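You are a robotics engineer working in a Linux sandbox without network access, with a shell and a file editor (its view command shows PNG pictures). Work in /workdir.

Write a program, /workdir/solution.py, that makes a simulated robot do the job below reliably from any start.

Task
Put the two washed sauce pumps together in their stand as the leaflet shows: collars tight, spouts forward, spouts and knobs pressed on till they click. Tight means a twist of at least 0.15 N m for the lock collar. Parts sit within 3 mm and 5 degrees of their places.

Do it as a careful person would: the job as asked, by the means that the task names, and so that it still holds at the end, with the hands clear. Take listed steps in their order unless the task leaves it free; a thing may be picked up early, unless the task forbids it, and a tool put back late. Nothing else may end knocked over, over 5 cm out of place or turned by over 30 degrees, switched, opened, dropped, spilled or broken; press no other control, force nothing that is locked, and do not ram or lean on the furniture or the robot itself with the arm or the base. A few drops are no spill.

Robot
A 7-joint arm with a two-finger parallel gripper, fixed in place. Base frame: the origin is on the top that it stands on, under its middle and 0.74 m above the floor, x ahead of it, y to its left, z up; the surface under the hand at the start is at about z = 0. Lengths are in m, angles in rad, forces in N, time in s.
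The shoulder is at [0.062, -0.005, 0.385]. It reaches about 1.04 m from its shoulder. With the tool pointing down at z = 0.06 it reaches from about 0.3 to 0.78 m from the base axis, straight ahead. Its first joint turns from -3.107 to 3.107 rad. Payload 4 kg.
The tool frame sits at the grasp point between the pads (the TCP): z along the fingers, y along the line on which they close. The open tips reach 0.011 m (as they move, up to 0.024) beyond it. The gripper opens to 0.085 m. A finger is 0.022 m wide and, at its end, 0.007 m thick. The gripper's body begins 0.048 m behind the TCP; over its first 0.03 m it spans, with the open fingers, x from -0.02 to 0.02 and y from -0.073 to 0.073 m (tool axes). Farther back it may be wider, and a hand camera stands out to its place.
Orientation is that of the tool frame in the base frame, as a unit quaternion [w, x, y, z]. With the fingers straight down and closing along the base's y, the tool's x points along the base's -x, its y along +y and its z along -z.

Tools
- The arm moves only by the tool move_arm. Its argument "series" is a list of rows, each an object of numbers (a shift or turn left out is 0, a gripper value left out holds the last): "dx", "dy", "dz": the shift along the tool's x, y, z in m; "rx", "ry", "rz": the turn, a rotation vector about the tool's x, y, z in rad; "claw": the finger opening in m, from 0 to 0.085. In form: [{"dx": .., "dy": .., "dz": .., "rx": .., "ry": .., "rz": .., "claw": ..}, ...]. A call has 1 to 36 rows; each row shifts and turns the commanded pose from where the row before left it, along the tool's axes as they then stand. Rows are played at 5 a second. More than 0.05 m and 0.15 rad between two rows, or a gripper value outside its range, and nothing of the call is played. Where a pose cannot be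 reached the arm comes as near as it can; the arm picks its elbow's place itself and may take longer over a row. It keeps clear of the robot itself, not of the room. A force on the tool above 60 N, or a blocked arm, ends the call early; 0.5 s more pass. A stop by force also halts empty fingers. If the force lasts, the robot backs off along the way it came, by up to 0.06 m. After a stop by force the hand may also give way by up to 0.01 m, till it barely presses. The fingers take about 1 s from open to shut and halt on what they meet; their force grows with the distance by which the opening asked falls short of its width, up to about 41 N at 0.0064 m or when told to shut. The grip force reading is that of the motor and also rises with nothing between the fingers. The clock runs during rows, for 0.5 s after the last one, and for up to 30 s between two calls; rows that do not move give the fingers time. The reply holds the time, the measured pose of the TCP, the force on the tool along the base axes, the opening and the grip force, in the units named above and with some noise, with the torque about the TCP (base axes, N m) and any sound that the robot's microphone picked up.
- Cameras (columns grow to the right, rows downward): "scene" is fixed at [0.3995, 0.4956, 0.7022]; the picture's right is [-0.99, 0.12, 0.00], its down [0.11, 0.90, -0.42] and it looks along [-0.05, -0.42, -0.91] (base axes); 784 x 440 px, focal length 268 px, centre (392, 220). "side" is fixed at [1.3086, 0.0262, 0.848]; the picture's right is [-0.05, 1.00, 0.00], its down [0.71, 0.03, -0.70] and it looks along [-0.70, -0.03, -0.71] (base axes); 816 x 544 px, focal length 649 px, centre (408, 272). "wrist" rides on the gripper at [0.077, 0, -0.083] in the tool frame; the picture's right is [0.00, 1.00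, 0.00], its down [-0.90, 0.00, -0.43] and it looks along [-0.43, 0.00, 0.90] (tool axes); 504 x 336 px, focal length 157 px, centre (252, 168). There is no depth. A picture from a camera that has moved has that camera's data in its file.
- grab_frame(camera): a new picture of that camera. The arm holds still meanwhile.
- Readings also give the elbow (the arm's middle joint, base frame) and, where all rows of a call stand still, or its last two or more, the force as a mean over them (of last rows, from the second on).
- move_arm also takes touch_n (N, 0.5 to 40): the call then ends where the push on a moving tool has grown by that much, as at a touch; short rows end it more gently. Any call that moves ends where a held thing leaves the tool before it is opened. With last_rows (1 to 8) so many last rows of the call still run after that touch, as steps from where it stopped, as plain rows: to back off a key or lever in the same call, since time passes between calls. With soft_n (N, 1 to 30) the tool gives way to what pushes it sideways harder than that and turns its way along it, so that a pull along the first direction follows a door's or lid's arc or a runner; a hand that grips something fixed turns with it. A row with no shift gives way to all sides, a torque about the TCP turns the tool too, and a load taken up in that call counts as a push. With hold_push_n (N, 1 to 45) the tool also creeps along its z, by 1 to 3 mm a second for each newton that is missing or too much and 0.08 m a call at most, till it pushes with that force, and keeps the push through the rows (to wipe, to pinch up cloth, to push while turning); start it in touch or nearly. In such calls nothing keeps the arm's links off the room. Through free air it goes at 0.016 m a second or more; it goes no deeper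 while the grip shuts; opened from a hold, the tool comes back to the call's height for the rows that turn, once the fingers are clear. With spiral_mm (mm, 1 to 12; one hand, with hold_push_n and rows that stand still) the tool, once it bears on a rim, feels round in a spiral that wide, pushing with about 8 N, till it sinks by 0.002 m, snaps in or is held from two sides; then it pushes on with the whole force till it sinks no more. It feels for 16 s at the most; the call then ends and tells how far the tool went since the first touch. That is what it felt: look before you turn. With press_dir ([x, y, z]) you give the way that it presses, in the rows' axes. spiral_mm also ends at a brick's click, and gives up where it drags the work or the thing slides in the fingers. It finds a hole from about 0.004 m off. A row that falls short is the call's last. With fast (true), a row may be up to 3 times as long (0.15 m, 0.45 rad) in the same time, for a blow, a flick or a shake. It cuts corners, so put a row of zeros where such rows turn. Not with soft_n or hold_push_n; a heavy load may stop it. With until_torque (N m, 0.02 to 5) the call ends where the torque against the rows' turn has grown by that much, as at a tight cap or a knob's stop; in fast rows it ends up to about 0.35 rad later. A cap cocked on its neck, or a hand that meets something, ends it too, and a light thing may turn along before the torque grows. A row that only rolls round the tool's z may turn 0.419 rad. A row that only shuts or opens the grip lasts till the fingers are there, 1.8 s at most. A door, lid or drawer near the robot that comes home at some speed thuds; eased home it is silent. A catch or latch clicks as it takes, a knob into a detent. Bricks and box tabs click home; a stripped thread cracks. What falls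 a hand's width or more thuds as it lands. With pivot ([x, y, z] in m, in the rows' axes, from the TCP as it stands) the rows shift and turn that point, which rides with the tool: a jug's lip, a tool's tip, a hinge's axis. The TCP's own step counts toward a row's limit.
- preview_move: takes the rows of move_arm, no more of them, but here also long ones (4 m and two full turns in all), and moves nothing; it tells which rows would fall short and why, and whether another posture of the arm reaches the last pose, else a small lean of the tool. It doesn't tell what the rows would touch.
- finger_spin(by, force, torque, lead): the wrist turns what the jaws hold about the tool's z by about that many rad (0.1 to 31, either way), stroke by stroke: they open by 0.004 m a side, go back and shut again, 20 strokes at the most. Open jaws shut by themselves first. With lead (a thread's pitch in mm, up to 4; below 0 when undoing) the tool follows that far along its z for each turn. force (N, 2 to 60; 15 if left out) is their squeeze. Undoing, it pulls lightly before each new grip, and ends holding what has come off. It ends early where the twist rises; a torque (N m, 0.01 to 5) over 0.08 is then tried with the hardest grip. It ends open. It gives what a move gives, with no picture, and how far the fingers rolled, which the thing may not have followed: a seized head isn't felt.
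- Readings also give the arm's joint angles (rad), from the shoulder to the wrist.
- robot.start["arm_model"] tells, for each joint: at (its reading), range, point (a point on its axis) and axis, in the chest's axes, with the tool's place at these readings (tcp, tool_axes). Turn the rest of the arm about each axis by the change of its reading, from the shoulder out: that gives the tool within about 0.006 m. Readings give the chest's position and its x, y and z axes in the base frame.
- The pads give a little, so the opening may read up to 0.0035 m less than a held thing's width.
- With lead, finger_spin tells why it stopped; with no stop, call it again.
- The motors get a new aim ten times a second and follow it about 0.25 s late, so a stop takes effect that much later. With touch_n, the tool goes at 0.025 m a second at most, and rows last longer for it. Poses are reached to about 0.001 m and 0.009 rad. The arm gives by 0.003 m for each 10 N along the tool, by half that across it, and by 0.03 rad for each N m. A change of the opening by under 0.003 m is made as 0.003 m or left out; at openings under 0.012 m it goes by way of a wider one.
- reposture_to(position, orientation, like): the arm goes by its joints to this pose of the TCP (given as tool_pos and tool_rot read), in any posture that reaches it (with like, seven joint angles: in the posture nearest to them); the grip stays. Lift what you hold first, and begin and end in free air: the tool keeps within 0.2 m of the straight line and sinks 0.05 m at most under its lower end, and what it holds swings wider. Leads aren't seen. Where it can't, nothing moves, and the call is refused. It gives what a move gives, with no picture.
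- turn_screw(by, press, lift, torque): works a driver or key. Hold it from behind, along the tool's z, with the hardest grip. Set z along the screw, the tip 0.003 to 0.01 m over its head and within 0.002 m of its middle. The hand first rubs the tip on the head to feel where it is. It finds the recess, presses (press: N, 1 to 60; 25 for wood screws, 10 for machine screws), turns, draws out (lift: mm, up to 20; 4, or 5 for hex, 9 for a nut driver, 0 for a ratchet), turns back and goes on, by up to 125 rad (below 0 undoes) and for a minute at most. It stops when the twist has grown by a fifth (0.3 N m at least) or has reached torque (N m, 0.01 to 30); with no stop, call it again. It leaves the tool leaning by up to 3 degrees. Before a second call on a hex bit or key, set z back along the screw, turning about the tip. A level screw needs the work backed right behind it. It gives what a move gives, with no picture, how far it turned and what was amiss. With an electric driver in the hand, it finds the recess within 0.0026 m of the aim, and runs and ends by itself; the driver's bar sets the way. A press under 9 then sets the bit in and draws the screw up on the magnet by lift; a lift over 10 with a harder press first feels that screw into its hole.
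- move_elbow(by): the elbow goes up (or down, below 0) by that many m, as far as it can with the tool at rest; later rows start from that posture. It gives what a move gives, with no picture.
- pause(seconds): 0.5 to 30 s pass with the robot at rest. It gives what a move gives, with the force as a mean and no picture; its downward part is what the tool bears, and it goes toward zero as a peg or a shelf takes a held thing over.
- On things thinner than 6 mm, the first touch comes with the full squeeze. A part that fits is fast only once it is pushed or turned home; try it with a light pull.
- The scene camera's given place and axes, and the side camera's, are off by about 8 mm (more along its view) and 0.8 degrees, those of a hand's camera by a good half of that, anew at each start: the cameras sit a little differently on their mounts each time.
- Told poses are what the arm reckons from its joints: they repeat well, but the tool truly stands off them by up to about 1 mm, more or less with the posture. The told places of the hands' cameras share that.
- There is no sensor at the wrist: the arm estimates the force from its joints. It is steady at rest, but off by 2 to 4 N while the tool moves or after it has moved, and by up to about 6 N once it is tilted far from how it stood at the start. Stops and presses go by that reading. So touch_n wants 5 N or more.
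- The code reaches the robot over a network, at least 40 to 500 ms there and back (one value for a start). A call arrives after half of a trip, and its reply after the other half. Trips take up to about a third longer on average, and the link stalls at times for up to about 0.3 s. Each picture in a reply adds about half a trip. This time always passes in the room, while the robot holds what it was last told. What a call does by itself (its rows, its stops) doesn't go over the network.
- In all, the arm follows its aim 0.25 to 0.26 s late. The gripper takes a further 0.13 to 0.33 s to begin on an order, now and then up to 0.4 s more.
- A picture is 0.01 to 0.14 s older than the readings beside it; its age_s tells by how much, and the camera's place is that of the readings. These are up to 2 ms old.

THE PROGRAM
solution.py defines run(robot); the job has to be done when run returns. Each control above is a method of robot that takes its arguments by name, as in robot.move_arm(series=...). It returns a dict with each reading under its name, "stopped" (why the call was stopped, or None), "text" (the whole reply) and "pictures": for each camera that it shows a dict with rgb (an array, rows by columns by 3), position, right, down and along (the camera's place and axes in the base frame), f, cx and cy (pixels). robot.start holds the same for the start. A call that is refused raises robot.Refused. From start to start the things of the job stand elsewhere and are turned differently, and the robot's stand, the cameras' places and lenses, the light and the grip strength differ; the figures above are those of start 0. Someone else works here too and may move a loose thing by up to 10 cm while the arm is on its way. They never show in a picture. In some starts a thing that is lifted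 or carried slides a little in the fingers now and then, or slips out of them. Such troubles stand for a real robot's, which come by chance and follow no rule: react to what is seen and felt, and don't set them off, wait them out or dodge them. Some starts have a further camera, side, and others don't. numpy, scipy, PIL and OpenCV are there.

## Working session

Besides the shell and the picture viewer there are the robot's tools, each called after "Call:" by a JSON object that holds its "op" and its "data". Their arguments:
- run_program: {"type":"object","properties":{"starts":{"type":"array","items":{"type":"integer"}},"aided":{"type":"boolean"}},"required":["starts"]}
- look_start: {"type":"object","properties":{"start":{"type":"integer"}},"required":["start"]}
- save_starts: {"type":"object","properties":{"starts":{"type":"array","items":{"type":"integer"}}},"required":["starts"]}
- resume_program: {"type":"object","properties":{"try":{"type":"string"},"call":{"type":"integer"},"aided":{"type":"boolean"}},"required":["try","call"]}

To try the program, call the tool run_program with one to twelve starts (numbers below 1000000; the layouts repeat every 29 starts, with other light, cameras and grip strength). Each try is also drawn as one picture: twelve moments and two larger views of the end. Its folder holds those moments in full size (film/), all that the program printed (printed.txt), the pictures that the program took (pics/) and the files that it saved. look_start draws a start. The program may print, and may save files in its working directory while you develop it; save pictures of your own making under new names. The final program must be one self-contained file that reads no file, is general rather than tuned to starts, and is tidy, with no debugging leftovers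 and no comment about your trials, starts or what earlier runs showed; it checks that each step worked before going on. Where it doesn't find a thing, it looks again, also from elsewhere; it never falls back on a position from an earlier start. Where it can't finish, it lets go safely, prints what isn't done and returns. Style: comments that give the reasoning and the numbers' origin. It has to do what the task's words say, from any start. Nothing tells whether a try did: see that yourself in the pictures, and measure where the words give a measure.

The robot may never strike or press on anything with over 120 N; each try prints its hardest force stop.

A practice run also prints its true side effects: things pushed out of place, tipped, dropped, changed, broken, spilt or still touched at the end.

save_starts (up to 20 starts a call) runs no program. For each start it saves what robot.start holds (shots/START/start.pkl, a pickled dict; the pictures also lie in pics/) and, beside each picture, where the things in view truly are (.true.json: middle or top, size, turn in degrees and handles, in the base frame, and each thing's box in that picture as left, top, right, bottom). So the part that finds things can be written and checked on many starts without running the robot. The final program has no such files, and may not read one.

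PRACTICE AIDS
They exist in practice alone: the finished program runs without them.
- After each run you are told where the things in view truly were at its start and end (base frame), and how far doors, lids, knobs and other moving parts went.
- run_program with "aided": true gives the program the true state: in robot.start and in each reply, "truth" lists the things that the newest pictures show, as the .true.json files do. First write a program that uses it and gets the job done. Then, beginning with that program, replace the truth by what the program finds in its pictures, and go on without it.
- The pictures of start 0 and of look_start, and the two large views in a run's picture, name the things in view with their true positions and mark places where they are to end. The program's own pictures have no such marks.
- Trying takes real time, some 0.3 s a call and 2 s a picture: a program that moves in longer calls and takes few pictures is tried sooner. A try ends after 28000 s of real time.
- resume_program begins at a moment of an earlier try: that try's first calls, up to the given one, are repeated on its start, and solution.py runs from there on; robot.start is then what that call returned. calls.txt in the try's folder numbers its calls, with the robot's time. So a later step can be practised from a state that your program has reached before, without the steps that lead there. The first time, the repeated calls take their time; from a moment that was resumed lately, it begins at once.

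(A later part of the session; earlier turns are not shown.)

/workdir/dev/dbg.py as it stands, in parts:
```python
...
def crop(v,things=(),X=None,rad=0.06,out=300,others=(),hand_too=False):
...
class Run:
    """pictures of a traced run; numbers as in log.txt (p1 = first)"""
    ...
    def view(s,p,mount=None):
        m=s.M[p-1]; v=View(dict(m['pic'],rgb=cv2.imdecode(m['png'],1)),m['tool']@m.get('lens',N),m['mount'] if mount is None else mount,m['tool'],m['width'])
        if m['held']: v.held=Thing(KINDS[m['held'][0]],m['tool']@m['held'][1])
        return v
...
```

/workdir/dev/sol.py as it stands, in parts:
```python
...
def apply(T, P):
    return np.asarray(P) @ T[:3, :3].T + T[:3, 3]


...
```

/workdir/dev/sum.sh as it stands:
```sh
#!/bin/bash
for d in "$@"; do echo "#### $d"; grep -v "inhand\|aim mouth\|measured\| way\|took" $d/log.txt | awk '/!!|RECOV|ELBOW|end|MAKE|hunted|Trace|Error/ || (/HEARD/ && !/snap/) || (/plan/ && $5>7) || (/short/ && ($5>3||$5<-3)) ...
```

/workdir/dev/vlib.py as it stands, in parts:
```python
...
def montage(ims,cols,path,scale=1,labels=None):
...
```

Call:
{"op": "run_program", "data": {"starts": [186,160,161,162,163,164], "aided": true}}

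```text
start 186: the program ran to its end; ended at 1811 s after 1217 calls; force stops 0; side effects: none; picture: runs/031_start186/film.png
truly, at the start (base frame, m): sauce jar middle [0.848, -0.271, 0.062], turned 91.0 degrees; pump cover middle [0.596, -0.427, 0.025], turned -148.0 degrees; valve ball middle [0.756, 0.032, 0.009], turned -99.0 degrees; pump plunger middle [0.398, 0.012, 0.077], turned -45.0 degrees; portion ring middle [0.647, 0.085, 0.008], turned 100.0 degrees; outlet valve middle [0.519, 0.069, 0.007], turned 47.0 degrees; sauce jar middle [0.778, -0.12, 0.062], turned -3.0 degrees; pump cover middle [0.675, -0.227, 0.063], turned 128.0 degrees; valve ball middle [0.469, 0.333, 0.009], turned -67.0 degrees; pump plunger middle [0.356, 0.054, 0.077], turned -45.0 degrees; portion ring middle [0.335, 0.317, 0.008], turned -25.0 degrees; outlet valve middle [0.623, 0.154, 0.011], turned -49.0 degrees; lock collar middle [0.455, 0.182, 0.017], turned -45.0 degrees; ketchup knob middle [0.403, 0.234, 0.021], turned -45.0 degrees; sauce spout middle [0.259, 0.023, 0.013], turned -176.0 degrees; lock collar middle [0.399, 0.135, 0.017], turned -45.0 degrees
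truly, at the end (base frame, m): sauce jar middle [0.55, -0.004, 0.062], turned 135.0 degrees; pump cover middle [0.55, -0.003, 0.081], turned 135.0 degrees; valve ball middle [0.604, -0.088, 0.041], turned 62.0 degrees; pump plunger middle [0.604, -0.087, 0.123], turned -49.0 degrees; portion ring middle [0.604, -0.087, 0.149], turned 40.0 degrees; sauce jar middle [0.617, -0.073, 0.062], turned -45.0 degrees; pump cover middle [0.617, -0.074, 0.081], turned 135.0 degrees; valve ball middle [0.538, -0.016, 0.041], turned 42.0 degrees; pump plunger middle [0.537, -0.016, 0.123], turned 76.0 degrees; portion ring middle [0.537, -0.016, 0.149], turned -110.0 degrees; outlet valve middle [0.574, 0.02, 0.131], turned -122.0 degrees; lock collar middle [0.537, -0.016, 0.132], turned -161.0 degrees; ketchup knob middle [0.604, -0.087, 0.195], turned -135.0 degrees; sauce spout middle [0.657, -0.033, 0.152], turned 136.0 degrees; lock collar middle [0.604, -0.087, 0.132], turned -159.0 degrees; mustard knob middle [0.537, -0.016, 0.195], turned 77.0 degrees
Trying again, as the part slipped out of the fingers.
Trying again, as the part slipped out of the fingers.
Trying again, as a pose was out of reach.
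Trying again, as the spout is not forward and clicked on.
Trying again, as the spout is not forward and clicked on.
Trying again, as the spout is not forward and clicked on.
Both pumps are assembled.

start 160: the simulator could not run this start; take another

start 161: the program ran to its end; ended at 1527 s after 1073 calls; force stops 0; side effects: none; picture: runs/031_start161/film.png
truly, at the start (base frame, m): sauce jar middle [0.888, -0.145, 0.062], turned -25.0 degrees; pump cover middle [0.896, -0.268, 0.055], turned -43.0 degrees; valve ball middle [0.22, 0.207, 0.009], turned 94.0 degrees; pump plunger middle [0.363, 0.047, 0.077], turned -45.0 degrees; portion ring middle [0.302, 0.338, 0.008], turned 83.0 degrees; outlet valve middle [0.57, 0.229, 0.007], turned 133.0 degrees; sauce jar middle [0.646, 0.118, 0.054], turned 43.0 degrees; pump cover middle [0.679, -0.449, 0.025], turned 78.0 degrees; valve ball middle [0.292, 0.172, 0.017], turned -76.0 degrees; pump plunger middle [0.321, 0.089, 0.077], turned -45.0 degrees; portion ring middle [0.384, -0.084, 0.008], turned 38.0 degrees; outlet valve middle [0.181, 0.234, 0.011], turned 131.0 degrees; lock collar middle [0.419, 0.217, 0.017], turned -45.0 degrees; ketchup knob middle [0.368, 0.269, 0.021], turned -45.0 degrees; sauce spout middle [0.458, -0.044, 0.013], turned -111.0 degrees; lock collar middle [0.364, 0.17, 0.017], turned -45.0 degrees
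truly, at the end (base frame, m): sauce jar middle [0.515, 0.031, 0.062], turned -45.0 degrees; pump cover middle [0.583, -0.037, 0.081], turned 135.0 degrees; valve ball middle [0.502, 0.019, 0.041], turned 77.0 degrees; pump plunger middle [0.571, -0.05, 0.123], turned -70.0 degrees; portion ring middle [0.502, 0.019, 0.149], turned 28.0 degrees; outlet valve middle [0.606, -0.014, 0.131], turned -34.0 degrees; sauce jar middle [0.583, -0.038, 0.062], turned -45.0 degrees; pump cover middle [0.515, 0.032, 0.081], turned 136.0 degrees; valve ball middle [0.57, -0.049, 0.041], turned 139.0 degrees; pump plunger middle [0.502, 0.019, 0.123], turned 135.0 degrees; portion ring middle [0.571, -0.05, 0.149], turned -46.0 degrees; outlet valve middle [0.538, 0.056, 0.131], turned 77.0 degrees; lock collar middle [0.502, 0.019, 0.132], turned -131.0 degrees; ketchup knob middle [0.571, -0.05, 0.195], turned -104.0 degrees; sauce spout middle [0.623, 0.004, 0.152], turned 136.0 degrees; lock collar middle [0.571, -0.05, 0.132], turned -171.0 degrees
Both pumps are assembled.

start 162: the program ran to its end; ended at 1807 s after 1157 calls; force stops 0; side effects: none; picture: runs/031_start162/film.png
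truly, at the start (base frame, m): sauce jar middle [0.781, -0.12, 0.062], turned 155.0 degrees; pump cover middle [0.706, -0.419, 0.055], turned -45.0 degrees; valve ball middle [0.25, 0.371, 0.009], turned -150.0 degrees; pump plunger middle [0.363, 0.047, 0.077], turned -45.0 degrees; portion ring middle [0.597, 0.121, 0.008], turned -137.0 degrees; outlet valve middle [0.502, 0.287, 0.007], turned -45.0 degrees; sauce jar middle [0.91, -0.209, 0.054], turned 131.0 degrees; pump cover middle [0.612, -0.143, 0.063], turned 138.0 degrees; valve ball middle [0.614, 0.161, 0.009], turned -139.0 degrees; pump plunger middle [0.321, 0.089, 0.077], turned -45.0 degrees; portion ring middle [0.548, 0.255, 0.012], turned 138.0 degrees; outlet valve middle [0.565, 0.165, 0.011], turned 76.0 degrees; lock collar middle [0.419, 0.217, 0.017], turned -45.0 degrees; ketchup knob middle [0.348, 0.249, 0.021], turned -33.0 degrees; sauce spout middle [0.193, -0.005, 0.013], turned -144.0 degrees; lock collar middle [0.369, 0.157, 0.017], turned -127.0 degrees
truly, at the end (base frame, m): sauce jar middle [0.583, -0.038, 0.062], turned -45.0 degrees; pump cover middle [0.514, 0.031, 0.081], turned 135.0 degrees; valve ball middle [0.501, 0.019, 0.041], turned 112.0 degrees; pump plunger middle [0.57, -0.051, 0.123], turned -76.0 degrees; portion ring middle [0.57, -0.051, 0.149], turned 102.0 degrees; outlet valve middle [0.538, 0.054, 0.131], turned -178.0 degrees; sauce jar middle [0.514, 0.031, 0.062], turned 135.0 degrees; pump cover middle [0.583, -0.038, 0.081], turned 135.0 degrees; valve ball middle [0.571, -0.05, 0.041], turned -21.0 degrees; pump plunger middle [0.502, 0.019, 0.123], turned 135.0 degrees; portion ring middle [0.501, 0.019, 0.149], turned 110.0 degrees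; outlet valve middle [0.606, -0.015, 0.131], turned 33.0 degrees; lock collar middle [0.501, 0.018, 0.132], turned 130.0 degrees; ketchup knob middle [0.57, -0.051, 0.195], turned 114.0 degrees; sauce spout middle [0.623, 0.003, 0.152], turned 136.0 degrees; lock collar middle [0.57, -0.05, 0.132], turned 110.0 degrees
Trying again, as a pose was out of reach.
Trying again, as the spout is not forward and clicked on.
Trying again, as the spout is not forward and clicked on.
Both pumps are assembled.

start 163: the program ran to its end; ended at 1402 s after 905 calls; force stops 0; side effects: none; picture: runs/031_start163/film.png
truly, at the start (base frame, m): sauce jar middle [0.821, -0.361, 0.059], turned -104.0 degrees; pump cover middle [0.552, -0.375, 0.055], turned 130.0 degrees; valve ball middle [0.53, 0.229, 0.017], turned 70.0 degrees; pump plunger middle [0.398, 0.012, 0.077], turned -45.0 degrees; portion ring middle [0.654, 0.029, 0.008], turned -127.0 degrees; outlet valve middle [0.753, -0.012, 0.011], turned -155.0 degrees; sauce jar middle [0.876, -0.069, 0.059], turned -131.0 degrees; pump cover middle [0.675, -0.223, 0.063], turned 135.0 degrees; valve ball middle [0.646, 0.093, 0.009], turned 20.0 degrees; pump plunger middle [0.356, 0.054, 0.077], turned -45.0 degrees; portion ring middle [0.583, 0.113, 0.008], turned -72.0 degrees; outlet valve middle [0.266, 0.178, 0.007], turned 45.0 degrees; lock collar middle [0.455, 0.182, 0.017], turned -45.0 degrees; ketchup knob middle [0.403, 0.233, 0.021], turned -45.0 degrees; sauce spout middle [0.32, 0.098, 0.04], turned 135.0 degrees; lock collar middle [0.4, 0.135, 0.017], turned -45.0 degrees
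truly, at the end (base frame, m): sauce jar middle [0.55, -0.004, 0.062], turned -45.0 degrees; pump cover middle [0.55, -0.004, 0.081], turned 135.0 degrees; valve ball middle [0.538, -0.016, 0.041], turned -61.0 degrees; pump plunger middle [0.606, -0.086, 0.123], turned -50.0 degrees; portion ring middle [0.606, -0.086, 0.149], turned 58.0 degrees; outlet valve middle [0.643, -0.05, 0.131], turned 134.0 degrees; sauce jar middle [0.619, -0.073, 0.062], turned -45.0 degrees; pump cover middle [0.619, -0.073, 0.081], turned 135.0 degrees; valve ball middle [0.608, -0.086, 0.041], turned -53.0 degrees; pump plunger middle [0.537, -0.017, 0.123], turned 104.0 degrees; portion ring middle [0.537, -0.017, 0.149], turned -141.0 degrees; outlet valve middle [0.573, 0.019, 0.131], turned -87.0 degrees; lock collar middle [0.537, -0.017, 0.132], turned 75.0 degrees; ketchup knob middle [0.606, -0.086, 0.195], turned -171.0 degrees; sauce spout middle [0.66, -0.033, 0.152], turned 134.0 degrees; lock collar middle [0.607, -0.086, 0.132], turned 134.0 degrees
Both pumps are assembled.

start 164: the program ran to its end; ended at 1479 s after 940 calls; force stops 0; side effects: none; picture: runs/031_start164/film.png
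truly, at the start (base frame, m): sauce jar middle [0.886, -0.085, 0.054], turned -139.0 degrees; pump cover middle [0.866, -0.259, 0.055], turned -45.0 degrees; valve ball middle [0.419, -0.086, 0.009], turned -31.0 degrees; pump plunger middle [0.363, 0.047, 0.077], turned -45.0 degrees; portion ring middle [0.295, 0.398, 0.008], turned 91.0 degrees; outlet valve middle [0.699, 0.084, 0.011], turned 179.0 degrees; sauce jar middle [0.617, 0.141, 0.054], turned 75.0 degrees; pump cover middle [0.684, -0.094, 0.063], turned -22.0 degrees; valve ball middle [0.573, 0.257, 0.009], turned -81.0 degrees; pump plunger middle [0.321, 0.089, 0.077], turned -45.0 degrees; portion ring middle [0.393, -0.016, 0.008], turned -72.0 degrees; outlet valve middle [0.334, 0.353, 0.011], turned -104.0 degrees; lock collar middle [0.419, 0.217, 0.017], turned -45.0 degrees; ketchup knob middle [0.368, 0.269, 0.021], turned -45.0 degrees; sauce spout middle [0.284, 0.133, 0.04], turned 135.0 degrees; lock collar middle [0.364, 0.17, 0.017], turned -45.0 degrees
truly, at the end (base frame, m): sauce jar middle [0.514, 0.031, 0.062], turned -45.0 degrees; pump cover middle [0.514, 0.032, 0.081], turned 135.0 degrees; valve ball middle [0.57, -0.051, 0.041], turned -13.0 degrees; pump plunger middle [0.57, -0.052, 0.123], turned -81.0 degrees; portion ring middle [0.501, 0.019, 0.149], turned -56.0 degrees; outlet valve middle [0.606, -0.016, 0.131], turned 134.0 degrees; sauce jar middle [0.583, -0.038, 0.062], turned 135.0 degrees; pump cover middle [0.583, -0.039, 0.081], turned 135.0 degrees; valve ball middle [0.501, 0.019, 0.041], turned 155.0 degrees; pump plunger middle [0.501, 0.019, 0.123], turned 140.0 degrees; portion ring middle [0.57, -0.052, 0.149], turned 118.0 degrees;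 outlet valve middle [0.537, 0.055, 0.131], turned 114.0 degrees; lock collar middle [0.501, 0.019, 0.132], turned 135.0 degrees; ketchup knob middle [0.57, -0.052, 0.195], turned -106.0 degrees; sauce spout middle [0.623, 0.001, 0.152], turned 135.0 degrees; lock collar middle [0.57, -0.052, 0.132], turned 47.0 degrees
Trying again, as the part slipped out of the fingers.
Both pumps are assembled.
```

```bash
cd /workdir; dev/sum.sh runs/031_* | cut -c1-150; for d in runs/031_*; do echo $d; grep -c raised $d/log.txt; grep raised $d/log.txt | head -4; done
```

```text
#### runs/031_start161
 103  138 p25 survey ['spout'] [5.6 1.6 5.5]
 180  249 p39  plan 11.6 w33 lean 45/45 open 55/45 -> jar mat rest t0
 243  337 p50  plan 13.3 w33 lean 29/75 open 55/45 -> jar mat rest t0
 255  354 p52 ELBOW [69.2 274.1 350.1] [ 0.6  1.6  1.   0.8  0.2  1.1 -1.9]
 354  478 p68 HEARD thud
 717 1049 p124  plan 17.5 w14 lean 0/15 open 36/26 -> jar mat rest t90
 745 1090 p128  plan 11.6 w14 lean 60/30 open 36/26 -> parts mat rest t0
 894 1270 p152  hunted ['spout [247.3 82.4 18.5] y62 t110.6', 'spout [457.5 -42.6 13.1] y-20 t107.7 err[-0.5 1.4 0.1]']
 904 1304 p154  plan 22.0 w30 lean 15/15 open 52/42 -> jar mat rest t108
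 935 1345 p159  plan 13.2 w30 lean 48/61 open 52/42 -> cover rest t1
1007 1441 p171  plan 15.2 w30 lean 36/76 open 52/42 -> cover rest t1
1071 1523 p181 == centred at the end red  real 1593
1071 1523 p181 == centred at the end yel  real 1593
1073 1527 p181 end real 1595
#### runs/031_start162
  61  101 p15 survey [] [-1.9 3.0 -7.9]
 224  339 p43 HEARD thud
 736 1178 p117  plan 17.8 w14 lean 0/15 open 36/26 -> jar mat rest t90
 764 1225 p121  plan 18.4 w14 lean 15/15 open 36/26 -> jar mat rest t90
 794 1271 p125  plan 11.5 w14 lean 60/30 open 36/26 -> parts mat rest t0
 866 1379 p135  plan 23.1 w30 lean 30/30 open 52/42 -> parts mat rest t108
 894 1424 p139 !! reach_for a pose was out of reach
 894 1424 p139 RECOVER a pose was out of reach
 905 1444 p141  plan 13.4 w30 lean 48/60 open 52/42 -> cover rest t0
 972 1550 p152  plan 15.2 w30 lean 33/75 open 52/42 -> cover rest t0
1058 1660 p162 RECOVER the spout is not forward and clicked on
1086 1702 p165 RECOVER the spout is not forward and clicked on
1113 1742 p168 == centred at the end red  real 1943
1132 1772 p170 == centred at the end yel  real 1986
1157 1807 p172 end real 2032
#### runs/031_start163
  63  100 p15 survey [] [4.5 -3.3 2.3]
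 226  320 p43 HEARD thud
 259  362 p49 HEARD thud
 707 1104 p115  plan 18.4 w14 lean 0/0 open 36/26 -> parts mat rest t90
 735 1144 p119  plan 12.9 w14 lean 60/30 open 36/26 -> parts mat rest t0
 845 1318 p135  plan 13.9 w30 lean 48/60 open 52/42 -> cover rest t0
 903 1398 p144 == centred at the end red  real 1467
 903 1398 p144 == centred at the end yel  real 1467
 905 1402 p144 end real 1470
#### runs/031_start164
  62  105 p15 survey [] [-4.2 2.1 8.3]
 185  278 p36  plan 7.4 w33 lean 30/30 open 47/45 -> jar
 662 1069 p111 !! take the part slipped out of the fingers
 662 1069 p111 RECOVER the part slipped out of the fingers
 679 1090 p115  hunted ['valve [334.7 351.2 11.0] y115 t0.0 err[0.7 -1.8 0.0]', 'valve [698.8 84.6 11.0] y98 t0.0 err[-0.2 0.6 0.0]']
 811 1290 p135  plan 21.7 w30 lean 12/12 open 52/42 -> parts mat rest t108
 839 1333 p139  plan 14.0 w30 lean 48/60 open 52/42 -> cover rest t0
 896 1415 p148 == centred at the end red  real 1448
 896 1415 p148 == centred at the end yel  real 1448
 940 1479 p152 end real 1532
#### runs/031_start186
 104  144 p25 survey [] [-6.7 1.6 -0.9]
 156  225 p34 !! take the part slipped out of the fingers
 156  225 p34 RECOVER the part slipped out of the fingers
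 173  245 p38  hunted ['jar [846.3 -270.1 61.7] y-180 t0.7 err[0.3 -0.1 -0.3]']
 225  312 p47 !! take the part slipped out of the fingers
 225  312 p47 RECOVER the part slipped out of the fingers
 267  358 p57  hunted ['cover [596.8 -427.4 25.7] y122 t81.2 err[0.8 -0.4 0.7]', 'cover [676.0 -227.2 62.7] y38 t0.7 err[0.0 -0.2 -0.3]']
 306  420 p65  seen cover [596.5 -427.9 24.9] y122 t81.1 err[0.5 -0.9 -0.1] b0.45
 308  433 p65  plan 12.7 w33 lean 21/60 open 47/45 -> stand rest t0
 419  585 p84 HEARD thud
 756 1162 p135 ELBOW [72.6 459.9 358.9] [ 1.   1.6  1.8  1.9  1.6 -1.8 -3.1]
 756 1162 p135 RECOVER a pose was out of reach
 826 1257 p143  plan 18.9 w14 lean 15/15 open 36/26 -> parts mat rest t90
 854 1302 p147  plan 12.9 w14 lean 60/30 open 36/26 -> parts mat rest t0
 962 1450 p163  plan 22.4 w30 lean 18/18 open 52/42 -> parts mat rest t108
 992 1497 p167  plan 16.4 w30 lean 50/61 open 44/42 -> cover rest t1
1049 1574 p176 RECOVER the spout is not forward and clicked on
1075 1607 p179 RECOVER the spout is not forward and clicked on
1102 1640 p182 RECOVER the spout is not forward and clicked on
1164 1726 p191 == centred at the end red  real 1896
1197 1782 p195 == centred at the end yel  real 1982
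1217 1811 p197 end real 2014
runs/031_start161
5
  56   88 p13  raised [-11.1 -127.8 54.2] tool [-0.8 0.4 0.2]
 809 1173 p136  raised [-83.8 80.7 45.1] tool [0.2 0.2 0.1]
 849 1227 p141  raised [32.2 -123.9 55.9] tool [-0.1 -0.1 0.2]
 891 1268 p151  raised [-98.1 85.0 44.2] tool [0.3 0.1 -0.4]
runs/031_start162
8
 126  198 p26  raised [40.9 -112.0 45.0] tool [-0.2 0.1 -0.4]
 793 1270 p125  raised [75.0 108.0 75.0] tool [-0.1 0.2 -0.5]
 832 1329 p130  raised [61.0 -145.2 53.1] tool [-0.3 0.3 0.5]
 893 1419 p139  raised [119.0 -40.0 42.9] tool [0.0 0.1 0.0]
runs/031_start163
3
  56   92 p13  raised [10.9 158.1 64.9] tool [0.0 0.3 -0.5]
 840 1301 p134  raised [-149.1 85.0 55.2] tool [0.1 -0.2 -0.1]
 855 1335 p136  raised [52.1 -76.9 53.0] tool [0.3 0.1 -0.1]
runs/031_start164
6
   3    5 p0  raised [-42.6 144.8 64.8] tool [0.1 -0.1 -0.2]
 724 1153 p121  raised [-17.0 10.1 6.0] tool [0.2 -0.2 0.4]
 810 1288 p135  raised [-89.0 69.9 44.9] tool [0.5 0.3 0.1]
 849 1353 p140  raised [81.1 -112.9 68.1] tool [0.0 0.1 0.1]
runs/031_start186
11
   3    4 p0  raised [-42.4 156.0 86.0] tool [0.2 0.2 0.4]
 101  141 p24  raised [-45.0 113.8 43.9] tool [-0.1 -0.7 -0.7]
 256  346 p54  raised [-32.0 104.1 45.8] tool [-0.1 0.0 0.0]
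 753 1158 p135  raised [6.0 -21.2 15.0] tool [0.1 -0.3 -0.2]
```

```bash
cd /workdir && for d in runs/031_start1{62,86}; do echo "## $d"; awk '/== spout/{on=1} /== centred at/{on=0} on && (/accept spout/||/plan/&&/cover/||/snap/||/RECOV/||/before press/)' $d/log.txt | sed -E 's/err\[[^]]*\]//; s/the spout is not forward and clicked on//' | cut -c1-120; done; awk '$1>=1030 && $1<=1050' runs/031_start162/moves.txt | cut -c1-150
```

```text
## runs/031_start162
 894 1424 p139 RECOVER a pose was out of reach
 905 1444 p141  plan 13.4 w30 lean 48/60 open 52/42 -> cover rest t0
 934 1487 p147  accept spout [632.1 -15.0 151.4] y-0 t5.3  rel [0.4 -1.0 0.3] -44.8 b0.55
 936 1492 p147  plan 0.2 w11 lean 0/0 open 33/23 -> cover
 947 1506 p148  before press w10.9
 949 1511 p148 HEARD snap
 962 1529 p150  accept spout [624.5 2.6 152.1] y45 t0.4  rel [0.4 0.1 0.1] 0.8 b0.47
 972 1550 p152  plan 15.2 w30 lean 33/75 open 52/42 -> cover rest t0
1030 1620 p159  accept spout [561.7 63.8 150.6] y17 t7.9 rel [0.1 -1.4 0.9] -28.6 b0.58
1032 1624 p159  plan 0.1 w11 lean 0/0 open 33/23 -> cover
1043 1638 p160  before press w12.5
1058 1660 p162  accept spout [559.4 66.3 151.7] y28 t1.5 rel [2.3 0.0 -0.2] -18.2 b0.56
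1058 1660 p162 RECOVER 
1060 1666 p162  plan 0.3 w11 lean 0/0 open 33/23 -> cover
1071 1680 p163  before press w12.5
1086 1702 p165  accept spout [558.8 66.6 152.0] y28 t1.7 rel [0.8 0.1 0.2] -18.2 b0.54
1086 1702 p165 RECOVER 
1088 1708 p165  plan 0.3 w11 lean 0/0 open 33/23 -> cover
1099 1722 p166  before press w10.9
1101 1727 p166 HEARD snap
1113 1742 p168  accept spout [555.4 72.2 152.0] y46 t0.8 rel [0.7 -0.4 0.1] 0.5 b0.52
## runs/031_start186
 992 1497 p167  plan 16.4 w30 lean 50/61 open 44/42 -> cover rest t1
1023 1540 p173  accept spout [666.8 -41.9 150.7] y13 t7.0  rel [-0.4 0.0 1.6] -32.1 b0.56
1025 1544 p173  plan 0.1 w11 lean 1/1 open 33/23 -> cover
1034 1555 p174  before press w12.5
1049 1574 p176  accept spout [663.6 -36.9 151.7] y26 t2.5  rel [1.2 -0.4 0.0] -20.0 b0.54
1049 1574 p176 RECOVER 
1051 1577 p176  plan 0.0 w11 lean 1/1 open 33/23 -> cover
1060 1588 p177  before press w12.5
1075 1607 p179  accept spout [662.4 -35.1 151.9] y31 t1.8  rel [1.5 -0.1 0.2] -14.2 b0.50
1075 1607 p179 RECOVER 
1077 1610 p179  plan 0.0 w11 lean 1/1 open 33/23 -> cover
1087 1622 p180  before press w10.6
1102 1640 p182  accept spout [657.2 -29.3 151.4] y49 t2.4  rel [1.1 0.8 -0.2] 3.8 b0.47
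1102 1640 p182 RECOVER 
1104 1644 p182  plan 0.0 w11 lean 1/1 open 33/23 -> cover
1112 1654 p183  before press w10.6
1114 1659 p183 HEARD snap
1126 1670 p185  accept spout [659.5 -32.1 151.6] y46 t1.3  rel [0.6 -0.5 -0.0] 1.0 b0.47
1136 1689 p187  plan 0.7 w11 lean 15/16 open 33/23 -> cover
1153 1713 p189 HEARD snap
1164 1726 p191  accept spout [591.9 36.4 151.3] y44 t1.5 rel [1.2 -0.9 -0.2] -1.2 b0.57
1032 1624.1 move_arm 8  [539.2 54.0 245.1] F [0.0, 1.7, 0.1] M [-0.42, 0.15, -0.08] w32.8 e [0.3, -0.03, 0.73]   
1033 1627.7 move_arm 14 {'touch_n': 11} [538.0 56.2 189.6] F [1.6, 0.1, 1.0] M [-0.1, 0.34, -0.13] w32.8 e [0.32, -0.03, 0.71]   
1034 1628.6 move_arm 1  [538.6 54.8 191.2] F [0.1, 1.3, 0.6] M [-0.29, 0.14, -0.12] w32.8 e [0.32, -0.03, 0.71]   
1035 1629.5 move_arm 1  [538.4 53.7 189.9] F [0.0, -0.4, 1.7] M [-0.04, 0.21, -0.08] w32.8 e [0.32, -0.03, 0.71]   
1036 1630.5 move_arm 1  [538.3 54.9 189.6] F [2.4, 0.6, 1.0] M [-0.24, 0.58, -0.1] w32.8 e [0.32, -0.03, 0.71]   
1037 1632.2 move_arm 1  [538.4 54.7 189.7] F [-0.3, 0.6, 0.9] M [-0.22, 0.1, -0.08] w10.9 e [0.32, -0.03, 0.71]   
1038 1634.1 move_arm 6  [537.1 55.7 191.2] F [-2.6, 0.0, 5.0] M [-0.05, 0.42, -0.46] w12.5 e [0.33, -0.05, 0.71]   
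1039 1635.1 move_arm 1  [537.6 55.4 191.1] F [-4.0, -0.1, 5.5] M [0.25, 0.38, -0.39] w12.5 e [0.33, -0.05, 0.71]   
1040 1636.0 move_arm 1  [538.0 55.8 191.3] F [-5.3, 1.0, 8.3] M [-0.02, 0.26, -0.46] w12.5 e [0.33, -0.05, 0.71]   
1041 1636.9 move_arm 1  [538.0 55.7 191.3] F [-3.6, 2.2, 9.7] M [-0.14, 0.34, -0.43] w12.5 e [0.33, -0.05, 0.71]   
1042 1638.1 pause 0 {'seconds': 0.5} [538.1 55.7 191.3] F [-3.5, 2.0, 9.8] M [-0.1, 0.32, -0.43] w12.5 e [0.33, -0.05, 0.71]   
1044 1640.9 move_arm 9 {'hold_push_n': 32} [539.9 55.7 180.8] F [-6.4, -0.7, 27.6] M [0.33, 0.56, -0.19] w11.5 e [0.33, -0.05, 0.7]   
1045 1643.4 move_arm 9 {'hold_push_n': 45} [541.4 56.6 180.4] F [-10.6, -1.4, 45.5] M [0.42, 0.59, -0.06] w12.0 e [0.33, -0.05, 0.7]   
1046 1644.9 move_arm 4  [541.9 56.8 180.3] F [-11.7, -0.6, 50.8] M [0.44, 0.63, -0.06] w12.0 e [0.33, -0.05, 0.7]   
1047 1645.8 move_arm 1  [541.6 56.7 180.3] F [-5.1, 0.0, 31.6] M [0.48, 0.37, -0.06] w12.0 e [0.33, -0.05, 0.7]   
1048 1646.7 move_arm 1  [541.6 56.7 180.4] F [-4.1, -0.2, 22.5] M [0.45, 0.26, -0.13] w12.0 e [0.33, -0.05, 0.7]   
1049 1647.6 move_arm 1  [541.5 56.8 180.5] F [-2.5, 0.2, 16.9] M [0.43, 0.19, -0.17] w12.0 e [0.33, -0.05, 0.7]   
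1050 1648.5 move_arm 1  [541.3 56.8 180.5] F [-1.3, 0.4, 13.1] M [0.4, 0.14, -0.17] w11.5 e [0.33, -0.05, 0.7]   
```

```bash
cd /workdir/dev && python3 - <<'E'
from dbg import *
ims=[]
for run,ps,X in (('031_start162',(148,160,163,166),None),('031_start186',(174,177,180,183),None)):
    R=Run(run)
    for p in ps:
        v=R.view(p); X=apply(R.M[p-1]['tool'],(0.01,0,0.025)); ims.append(crop(v,[],X,0.05,380))
montage(ims,4,'/tmp/a.png',labels=['148','160','163','166','174','177','180','183'])
E
```

```text
(no output)
```

View /tmp/a.png

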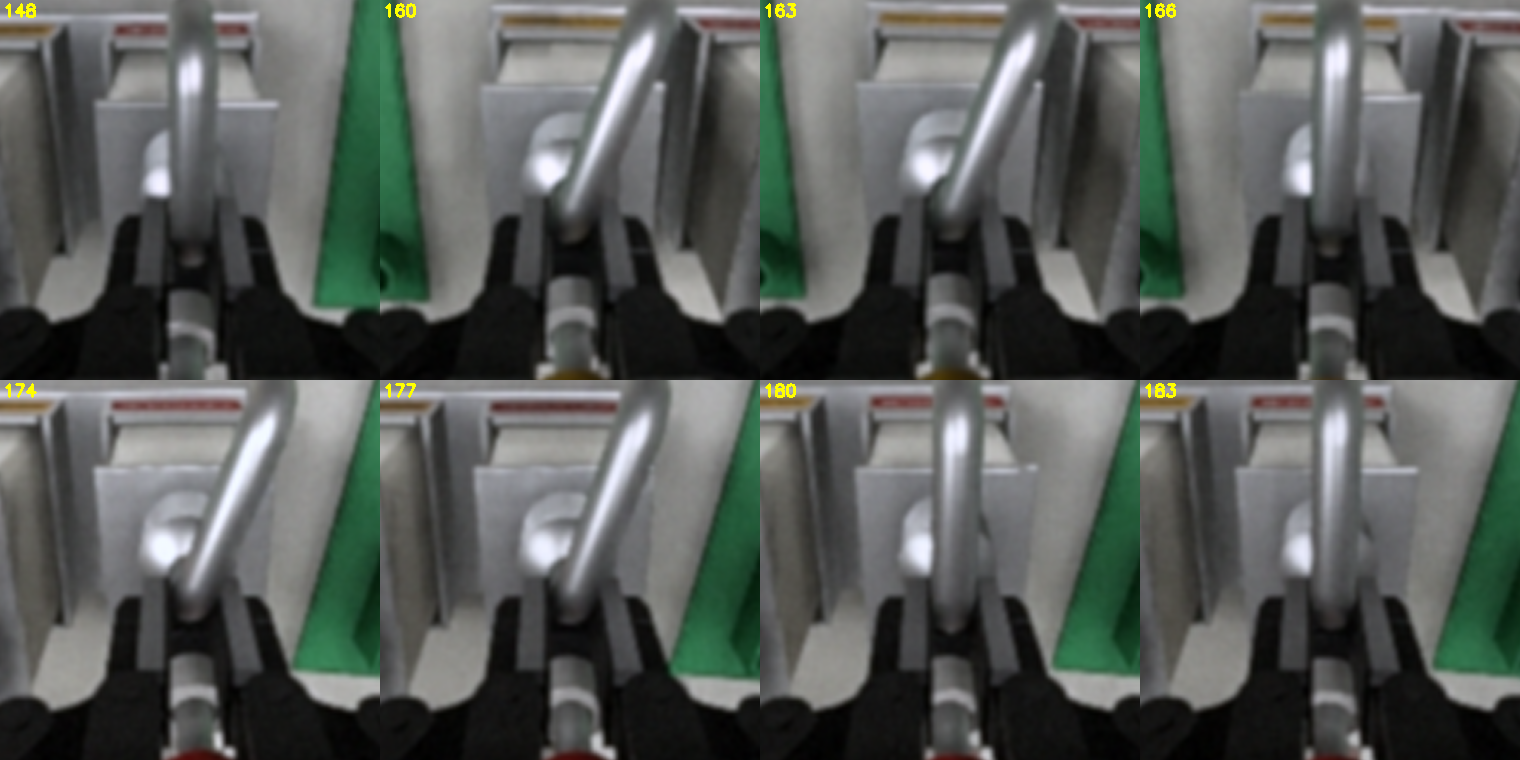

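```bash
cd /workdir && awk '$1>=740 && $1<=762' runs/031_start186/log.txt | cut -c1-140; awk '$1>=748 && $1<=762' runs/031_start186/moves.txt | sed -E 's/F \[[^]]*\] M \[[^]]*\]//' | cut -c1-170;  awk '$1>=880 && $1<=905' runs/031_start162/log.txt | cut -c1-140; awk '$1>=886 && $1<=900' runs/031_start162/moves.txt | sed -E 's/F \[[^]]*\] M \[[^]]*\]//' | cut -c1-170
```

```text
 742 1142 p134  seen yellow knob [480.5 117.8 21.0] y-74 t0.0 b0.85
 744 1146 p134  plan 0.0 w36 lean 0/1 open 58/48 -> cover
 752 1156 p135  took yellow knob [480.4 117.7 21.0] y151 t0.0 moved [-0.2 -0.1 -0.0] w35.7
 752 1156 p135  way 20 foot [53, 53, 78, 98, 128, 158, 203, 218, 226]
 753 1158 p135  raised [6.0 -21.2 15.0] tool [0.1 -0.3 -0.2]
 755 1160 p135  raised [0.0 -1.2 0.0] tool [-0.1 -0.1 -0.1]
 756 1162 p135 ELBOW [72.6 459.9 358.9] [ 1.   1.6  1.8  1.9  1.6 -1.8 -3.1]
 756 1162 p135 RECOVER a pose was out of reach
 757 1163 p135  raised [-2.0 1.8 13.2] tool [-0.2 0.2 0.0]
748 1151.2 move_arm 1  [480.4 118.4 42.9]  w58.5 e [0.32, 0.26, 0.59]   
749 1152.0 move_arm 1  [480.3 117.2 41.0]  w58.5 e [0.33, 0.26, 0.59]   
750 1152.9 move_arm 1  [480.5 118.1 41.1]  w58.5 e [0.32, 0.26, 0.59]   
751 1154.5 move_arm 1  [480.4 117.8 41.6]  w35.7 e [0.33, 0.26, 0.59]   
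752 1156.2 move_arm 5  [480.7 118.3 87.0]  w35.7 e [0.3, 0.26, 0.62]   
753 1157.5 move_elbow 0 {'by': 0.3} [480.8 118.0 86.8]  w35.7 e [0.31, 0.23, 0.63]   
754 1159.0 move_arm 4  [491.5 102.7 91.8]  w35.7 e [0.3, 0.3, 0.56]   
755 1159.9 move_elbow 0 {'by': 0.3} [491.4 102.6 91.7]  w35.7 e [0.3, 0.3, 0.56]   
756 1161.6 move_arm 5  [496.4 94.3 122.2]  w35.7 e [0.31, 0.34, 0.36]   
757 1162.8 move_elbow 0 {'by': 0.3} [496.2 94.5 122.2]  w35.7 e [0.31, 0.34, 0.37]   
758 1164.4 move_arm 5  [480.5 117.0 86.5]  w35.7 e [0.28, 0.36, 0.37]   
759 1167.5 move_arm 12 {'touch_n': 7} [480.7 118.2 41.7]  w35.7 e [0.28, 0.36, 0.34]   
760 1168.7 move_arm 1  [481.0 118.0 39.5]  w47.9 e [0.28, 0.36, 0.34]   
761 1170.4 move_arm 5  [481.0 118.7 95.1]  w47.9 e [0.28, 0.36, 0.38]   
 880 1398 p137  short -0.5 off [0.2 0.1]
 890 1409 p139  seen spout [381.0 207.1 21.1] y-103 t107.7 err[2.0 0.1 0.1] b0.52
 893 1419 p139  raised [119.0 -40.0 42.9] tool [0.0 0.1 0.0]
 894 1424 p139 !! reach_for a pose was out of reach
 894 1424 p139 RECOVER a pose was out of reach
 896 1428 p139  raised [146.0 -18.1 74.2] tool [0.1 0.1 -0.4]
 903 1436 p141  seen spout [380.8 207.0 21.1] y-104 t107.7 err[1.8 -0.0 0.1] b0.53
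 905 1444 p141  plan 13.4 w30 lean 48/60 open 52/42 -> cover rest t0
888 1407.4 move_arm 7  [338.5 221.0 115.9]  w41.9 e [0.23, 0.21, 0.71]   
889 1408.7 pause 0 {'seconds': 0.5} [338.4 220.9 115.9]  w41.9 e [0.23, 0.21, 0.71]   
892 1416.1 move_arm 7  [348.0 225.4 89.9]  w52.0 e [0.02, 0.36, 0.61]   
893 1418.8 move_elbow 0 {'by': 0.3} [348.0 225.5 89.9]  w52.0 e [0.14, 0.32, 0.65]   
894 1424.2 move_arm 5  [352.1 234.9 76.1]  w52.0 e [-0.06, 0.38, 0.52]   
896 1428.1 move_elbow 0 {'by': 0.3} [352.2 235.0 75.7]  w52.0 e [0.09, 0.36, 0.6]   
897 1430.4 move_arm 7  [338.8 241.3 111.6]  w52.0 e [0.24, 0.21, 0.7]   
898 1431.6 pause 0 {'seconds': 0.5} [338.7 241.0 111.6]  w52.0 e [0.24, 0.22, 0.7]   
```

```bash
cd /workdir && grep "raised\|plan\|==" runs/031_start186/log.txt | awk '$1>=250 && $1<=870' | cut -c1-100 | awk '/raised/||/lean [3-9][0-9]/||/\/[3-9][0-9] open/'; awk '$1>=690 && $1<=748' runs/031_start186/moves.txt | sed -E 's/F \[[^]]*\] M \[[^]]*\]//' | awk '$4>3' | cut -c1-130; awk '$1>=762 && $1<=800' runs/031_start186/moves.txt | sed -E 's/F \[[^]]*\] M \[[^]]*\]//' | awk '$4>3||/preview/' | cut -c1-230
```

```text
 256  346 p54  raised [-32.0 104.1 45.8] tool [-0.1 0.0 0.0]
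 308  433 p65  plan 12.7 w33 lean 21/60 open 47/45 -> stand rest t0
 753 1158 p135  raised [6.0 -21.2 15.0] tool [0.1 -0.3 -0.2]
 755 1160 p135  raised [0.0 -1.2 0.0] tool [-0.1 -0.1 -0.1]
 757 1163 p135  raised [-2.0 1.8 13.2] tool [-0.2 0.2 0.0]
 763 1174 p135  raised [23.9 -130.2 265.0] tool [0.3 -0.3 0.1]
 769 1181 p136  raised [52.6 -106.0 53.8] tool [-0.2 0.2 -0.4]
 854 1302 p147  plan 12.9 w14 lean 60/30 open 36/26 -> parts mat rest t0
695 1086.4 move_arm 14 {'touch_n': 11} [402.8 233.9 41.8]  w58.5 e [0.38, 0.11, 0.64]   
699 1091.8 move_arm 5  [402.7 234.2 87.2]  w35.7 e [0.35, 0.09, 0.67]   
700 1095.6 move_arm 15  [611.5 -73.0 259.8]  w35.7 e [0.33, -0.07, 0.7]   
708 1103.8 move_arm 5 {'touch_n': 7} [603.0 -80.6 225.0]  w35.7 e [0.33, -0.08, 0.7]  stopped in row 5: the force on the tool chan
713 1109.2 move_arm 4 {'touch_n': 7} [605.1 -82.4 217.3]  w35.7 e [0.34, -0.08, 0.69]  stopped in row 4: the force on the tool cha
715 1112.3 move_arm 5  [605.2 -81.6 272.5]  w47.9 e [0.32, -0.07, 0.71]   
719 1117.0 move_arm 12  [606.5 -21.3 213.6]  w47.9 e [0.36, -0.01, 0.68]   
723 1120.9 move_arm 7  [606.0 -82.4 289.8]  w0.0 e [0.31, -0.1, 0.71]   
724 1122.5 move_arm 5  [605.0 -82.5 241.0]  w0.0 e [0.33, -0.11, 0.69]   
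729 1128.9 move_arm 9 {'hold_push_n': 32} [608.3 -82.9 231.8]  w0.0 e [0.33, -0.11, 0.69] snap  
734 1134.0 move_arm 5  [604.4 -82.0 286.6]  w0.0 e [0.31, -0.1, 0.71]   
736 1137.1 move_arm 10  [436.9 148.3 85.7]  w0.0 e [0.31, 0.17, 0.68]   
740 1140.7 move_arm 6  [437.6 113.3 91.6]  w0.0 e [0.33, 0.09, 0.69]   
744 1145.5 move_arm 5  [480.6 118.3 96.3]  w58.5 e [0.3, 0.23, 0.64]   
747 1150.3 move_arm 14 {'touch_n': 11} [480.0 117.1 41.1]  w58.5 e [0.33, 0.26, 0.59]   
768 1178.6 move_arm 7  [442.8 141.9 90.9]  w47.9 e [0.23, 0.29, 0.64]   
774 1186.3 move_arm 5  [481.1 119.1 96.9]  w58.1 e [0.36, 0.02, 0.68]   
777 1191.1 move_arm 14 {'touch_n': 11} [481.8 117.5 41.9]  w58.1 e [0.39, 0.04, 0.64]   
782 1197.0 move_arm 5  [481.0 118.2 86.5]  w35.7 e [0.37, 0.02, 0.67]   
783 1200.0 move_arm 10  [543.8 -6.1 261.2]  w35.7 e [0.28, -0.02, 0.74]   
791 1208.2 move_arm 5 {'touch_n': 7} [536.0 -12.2 225.4]  w35.7 e [0.29, -0.02, 0.73]  stopped in row 5: the force on the tool changed by as much as was aske 
796 1213.8 move_arm 4 {'touch_n': 7} [539.3 -14.2 217.6]  w35.7 e [0.3, -0.02, 0.73]  stopped in row 4: the force on the tool changed by as much as was aske 
798 1216.7 move_arm 5  [539.5 -13.1 272.8]  w47.9 e [0.27, -0.02, 0.75]   
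```

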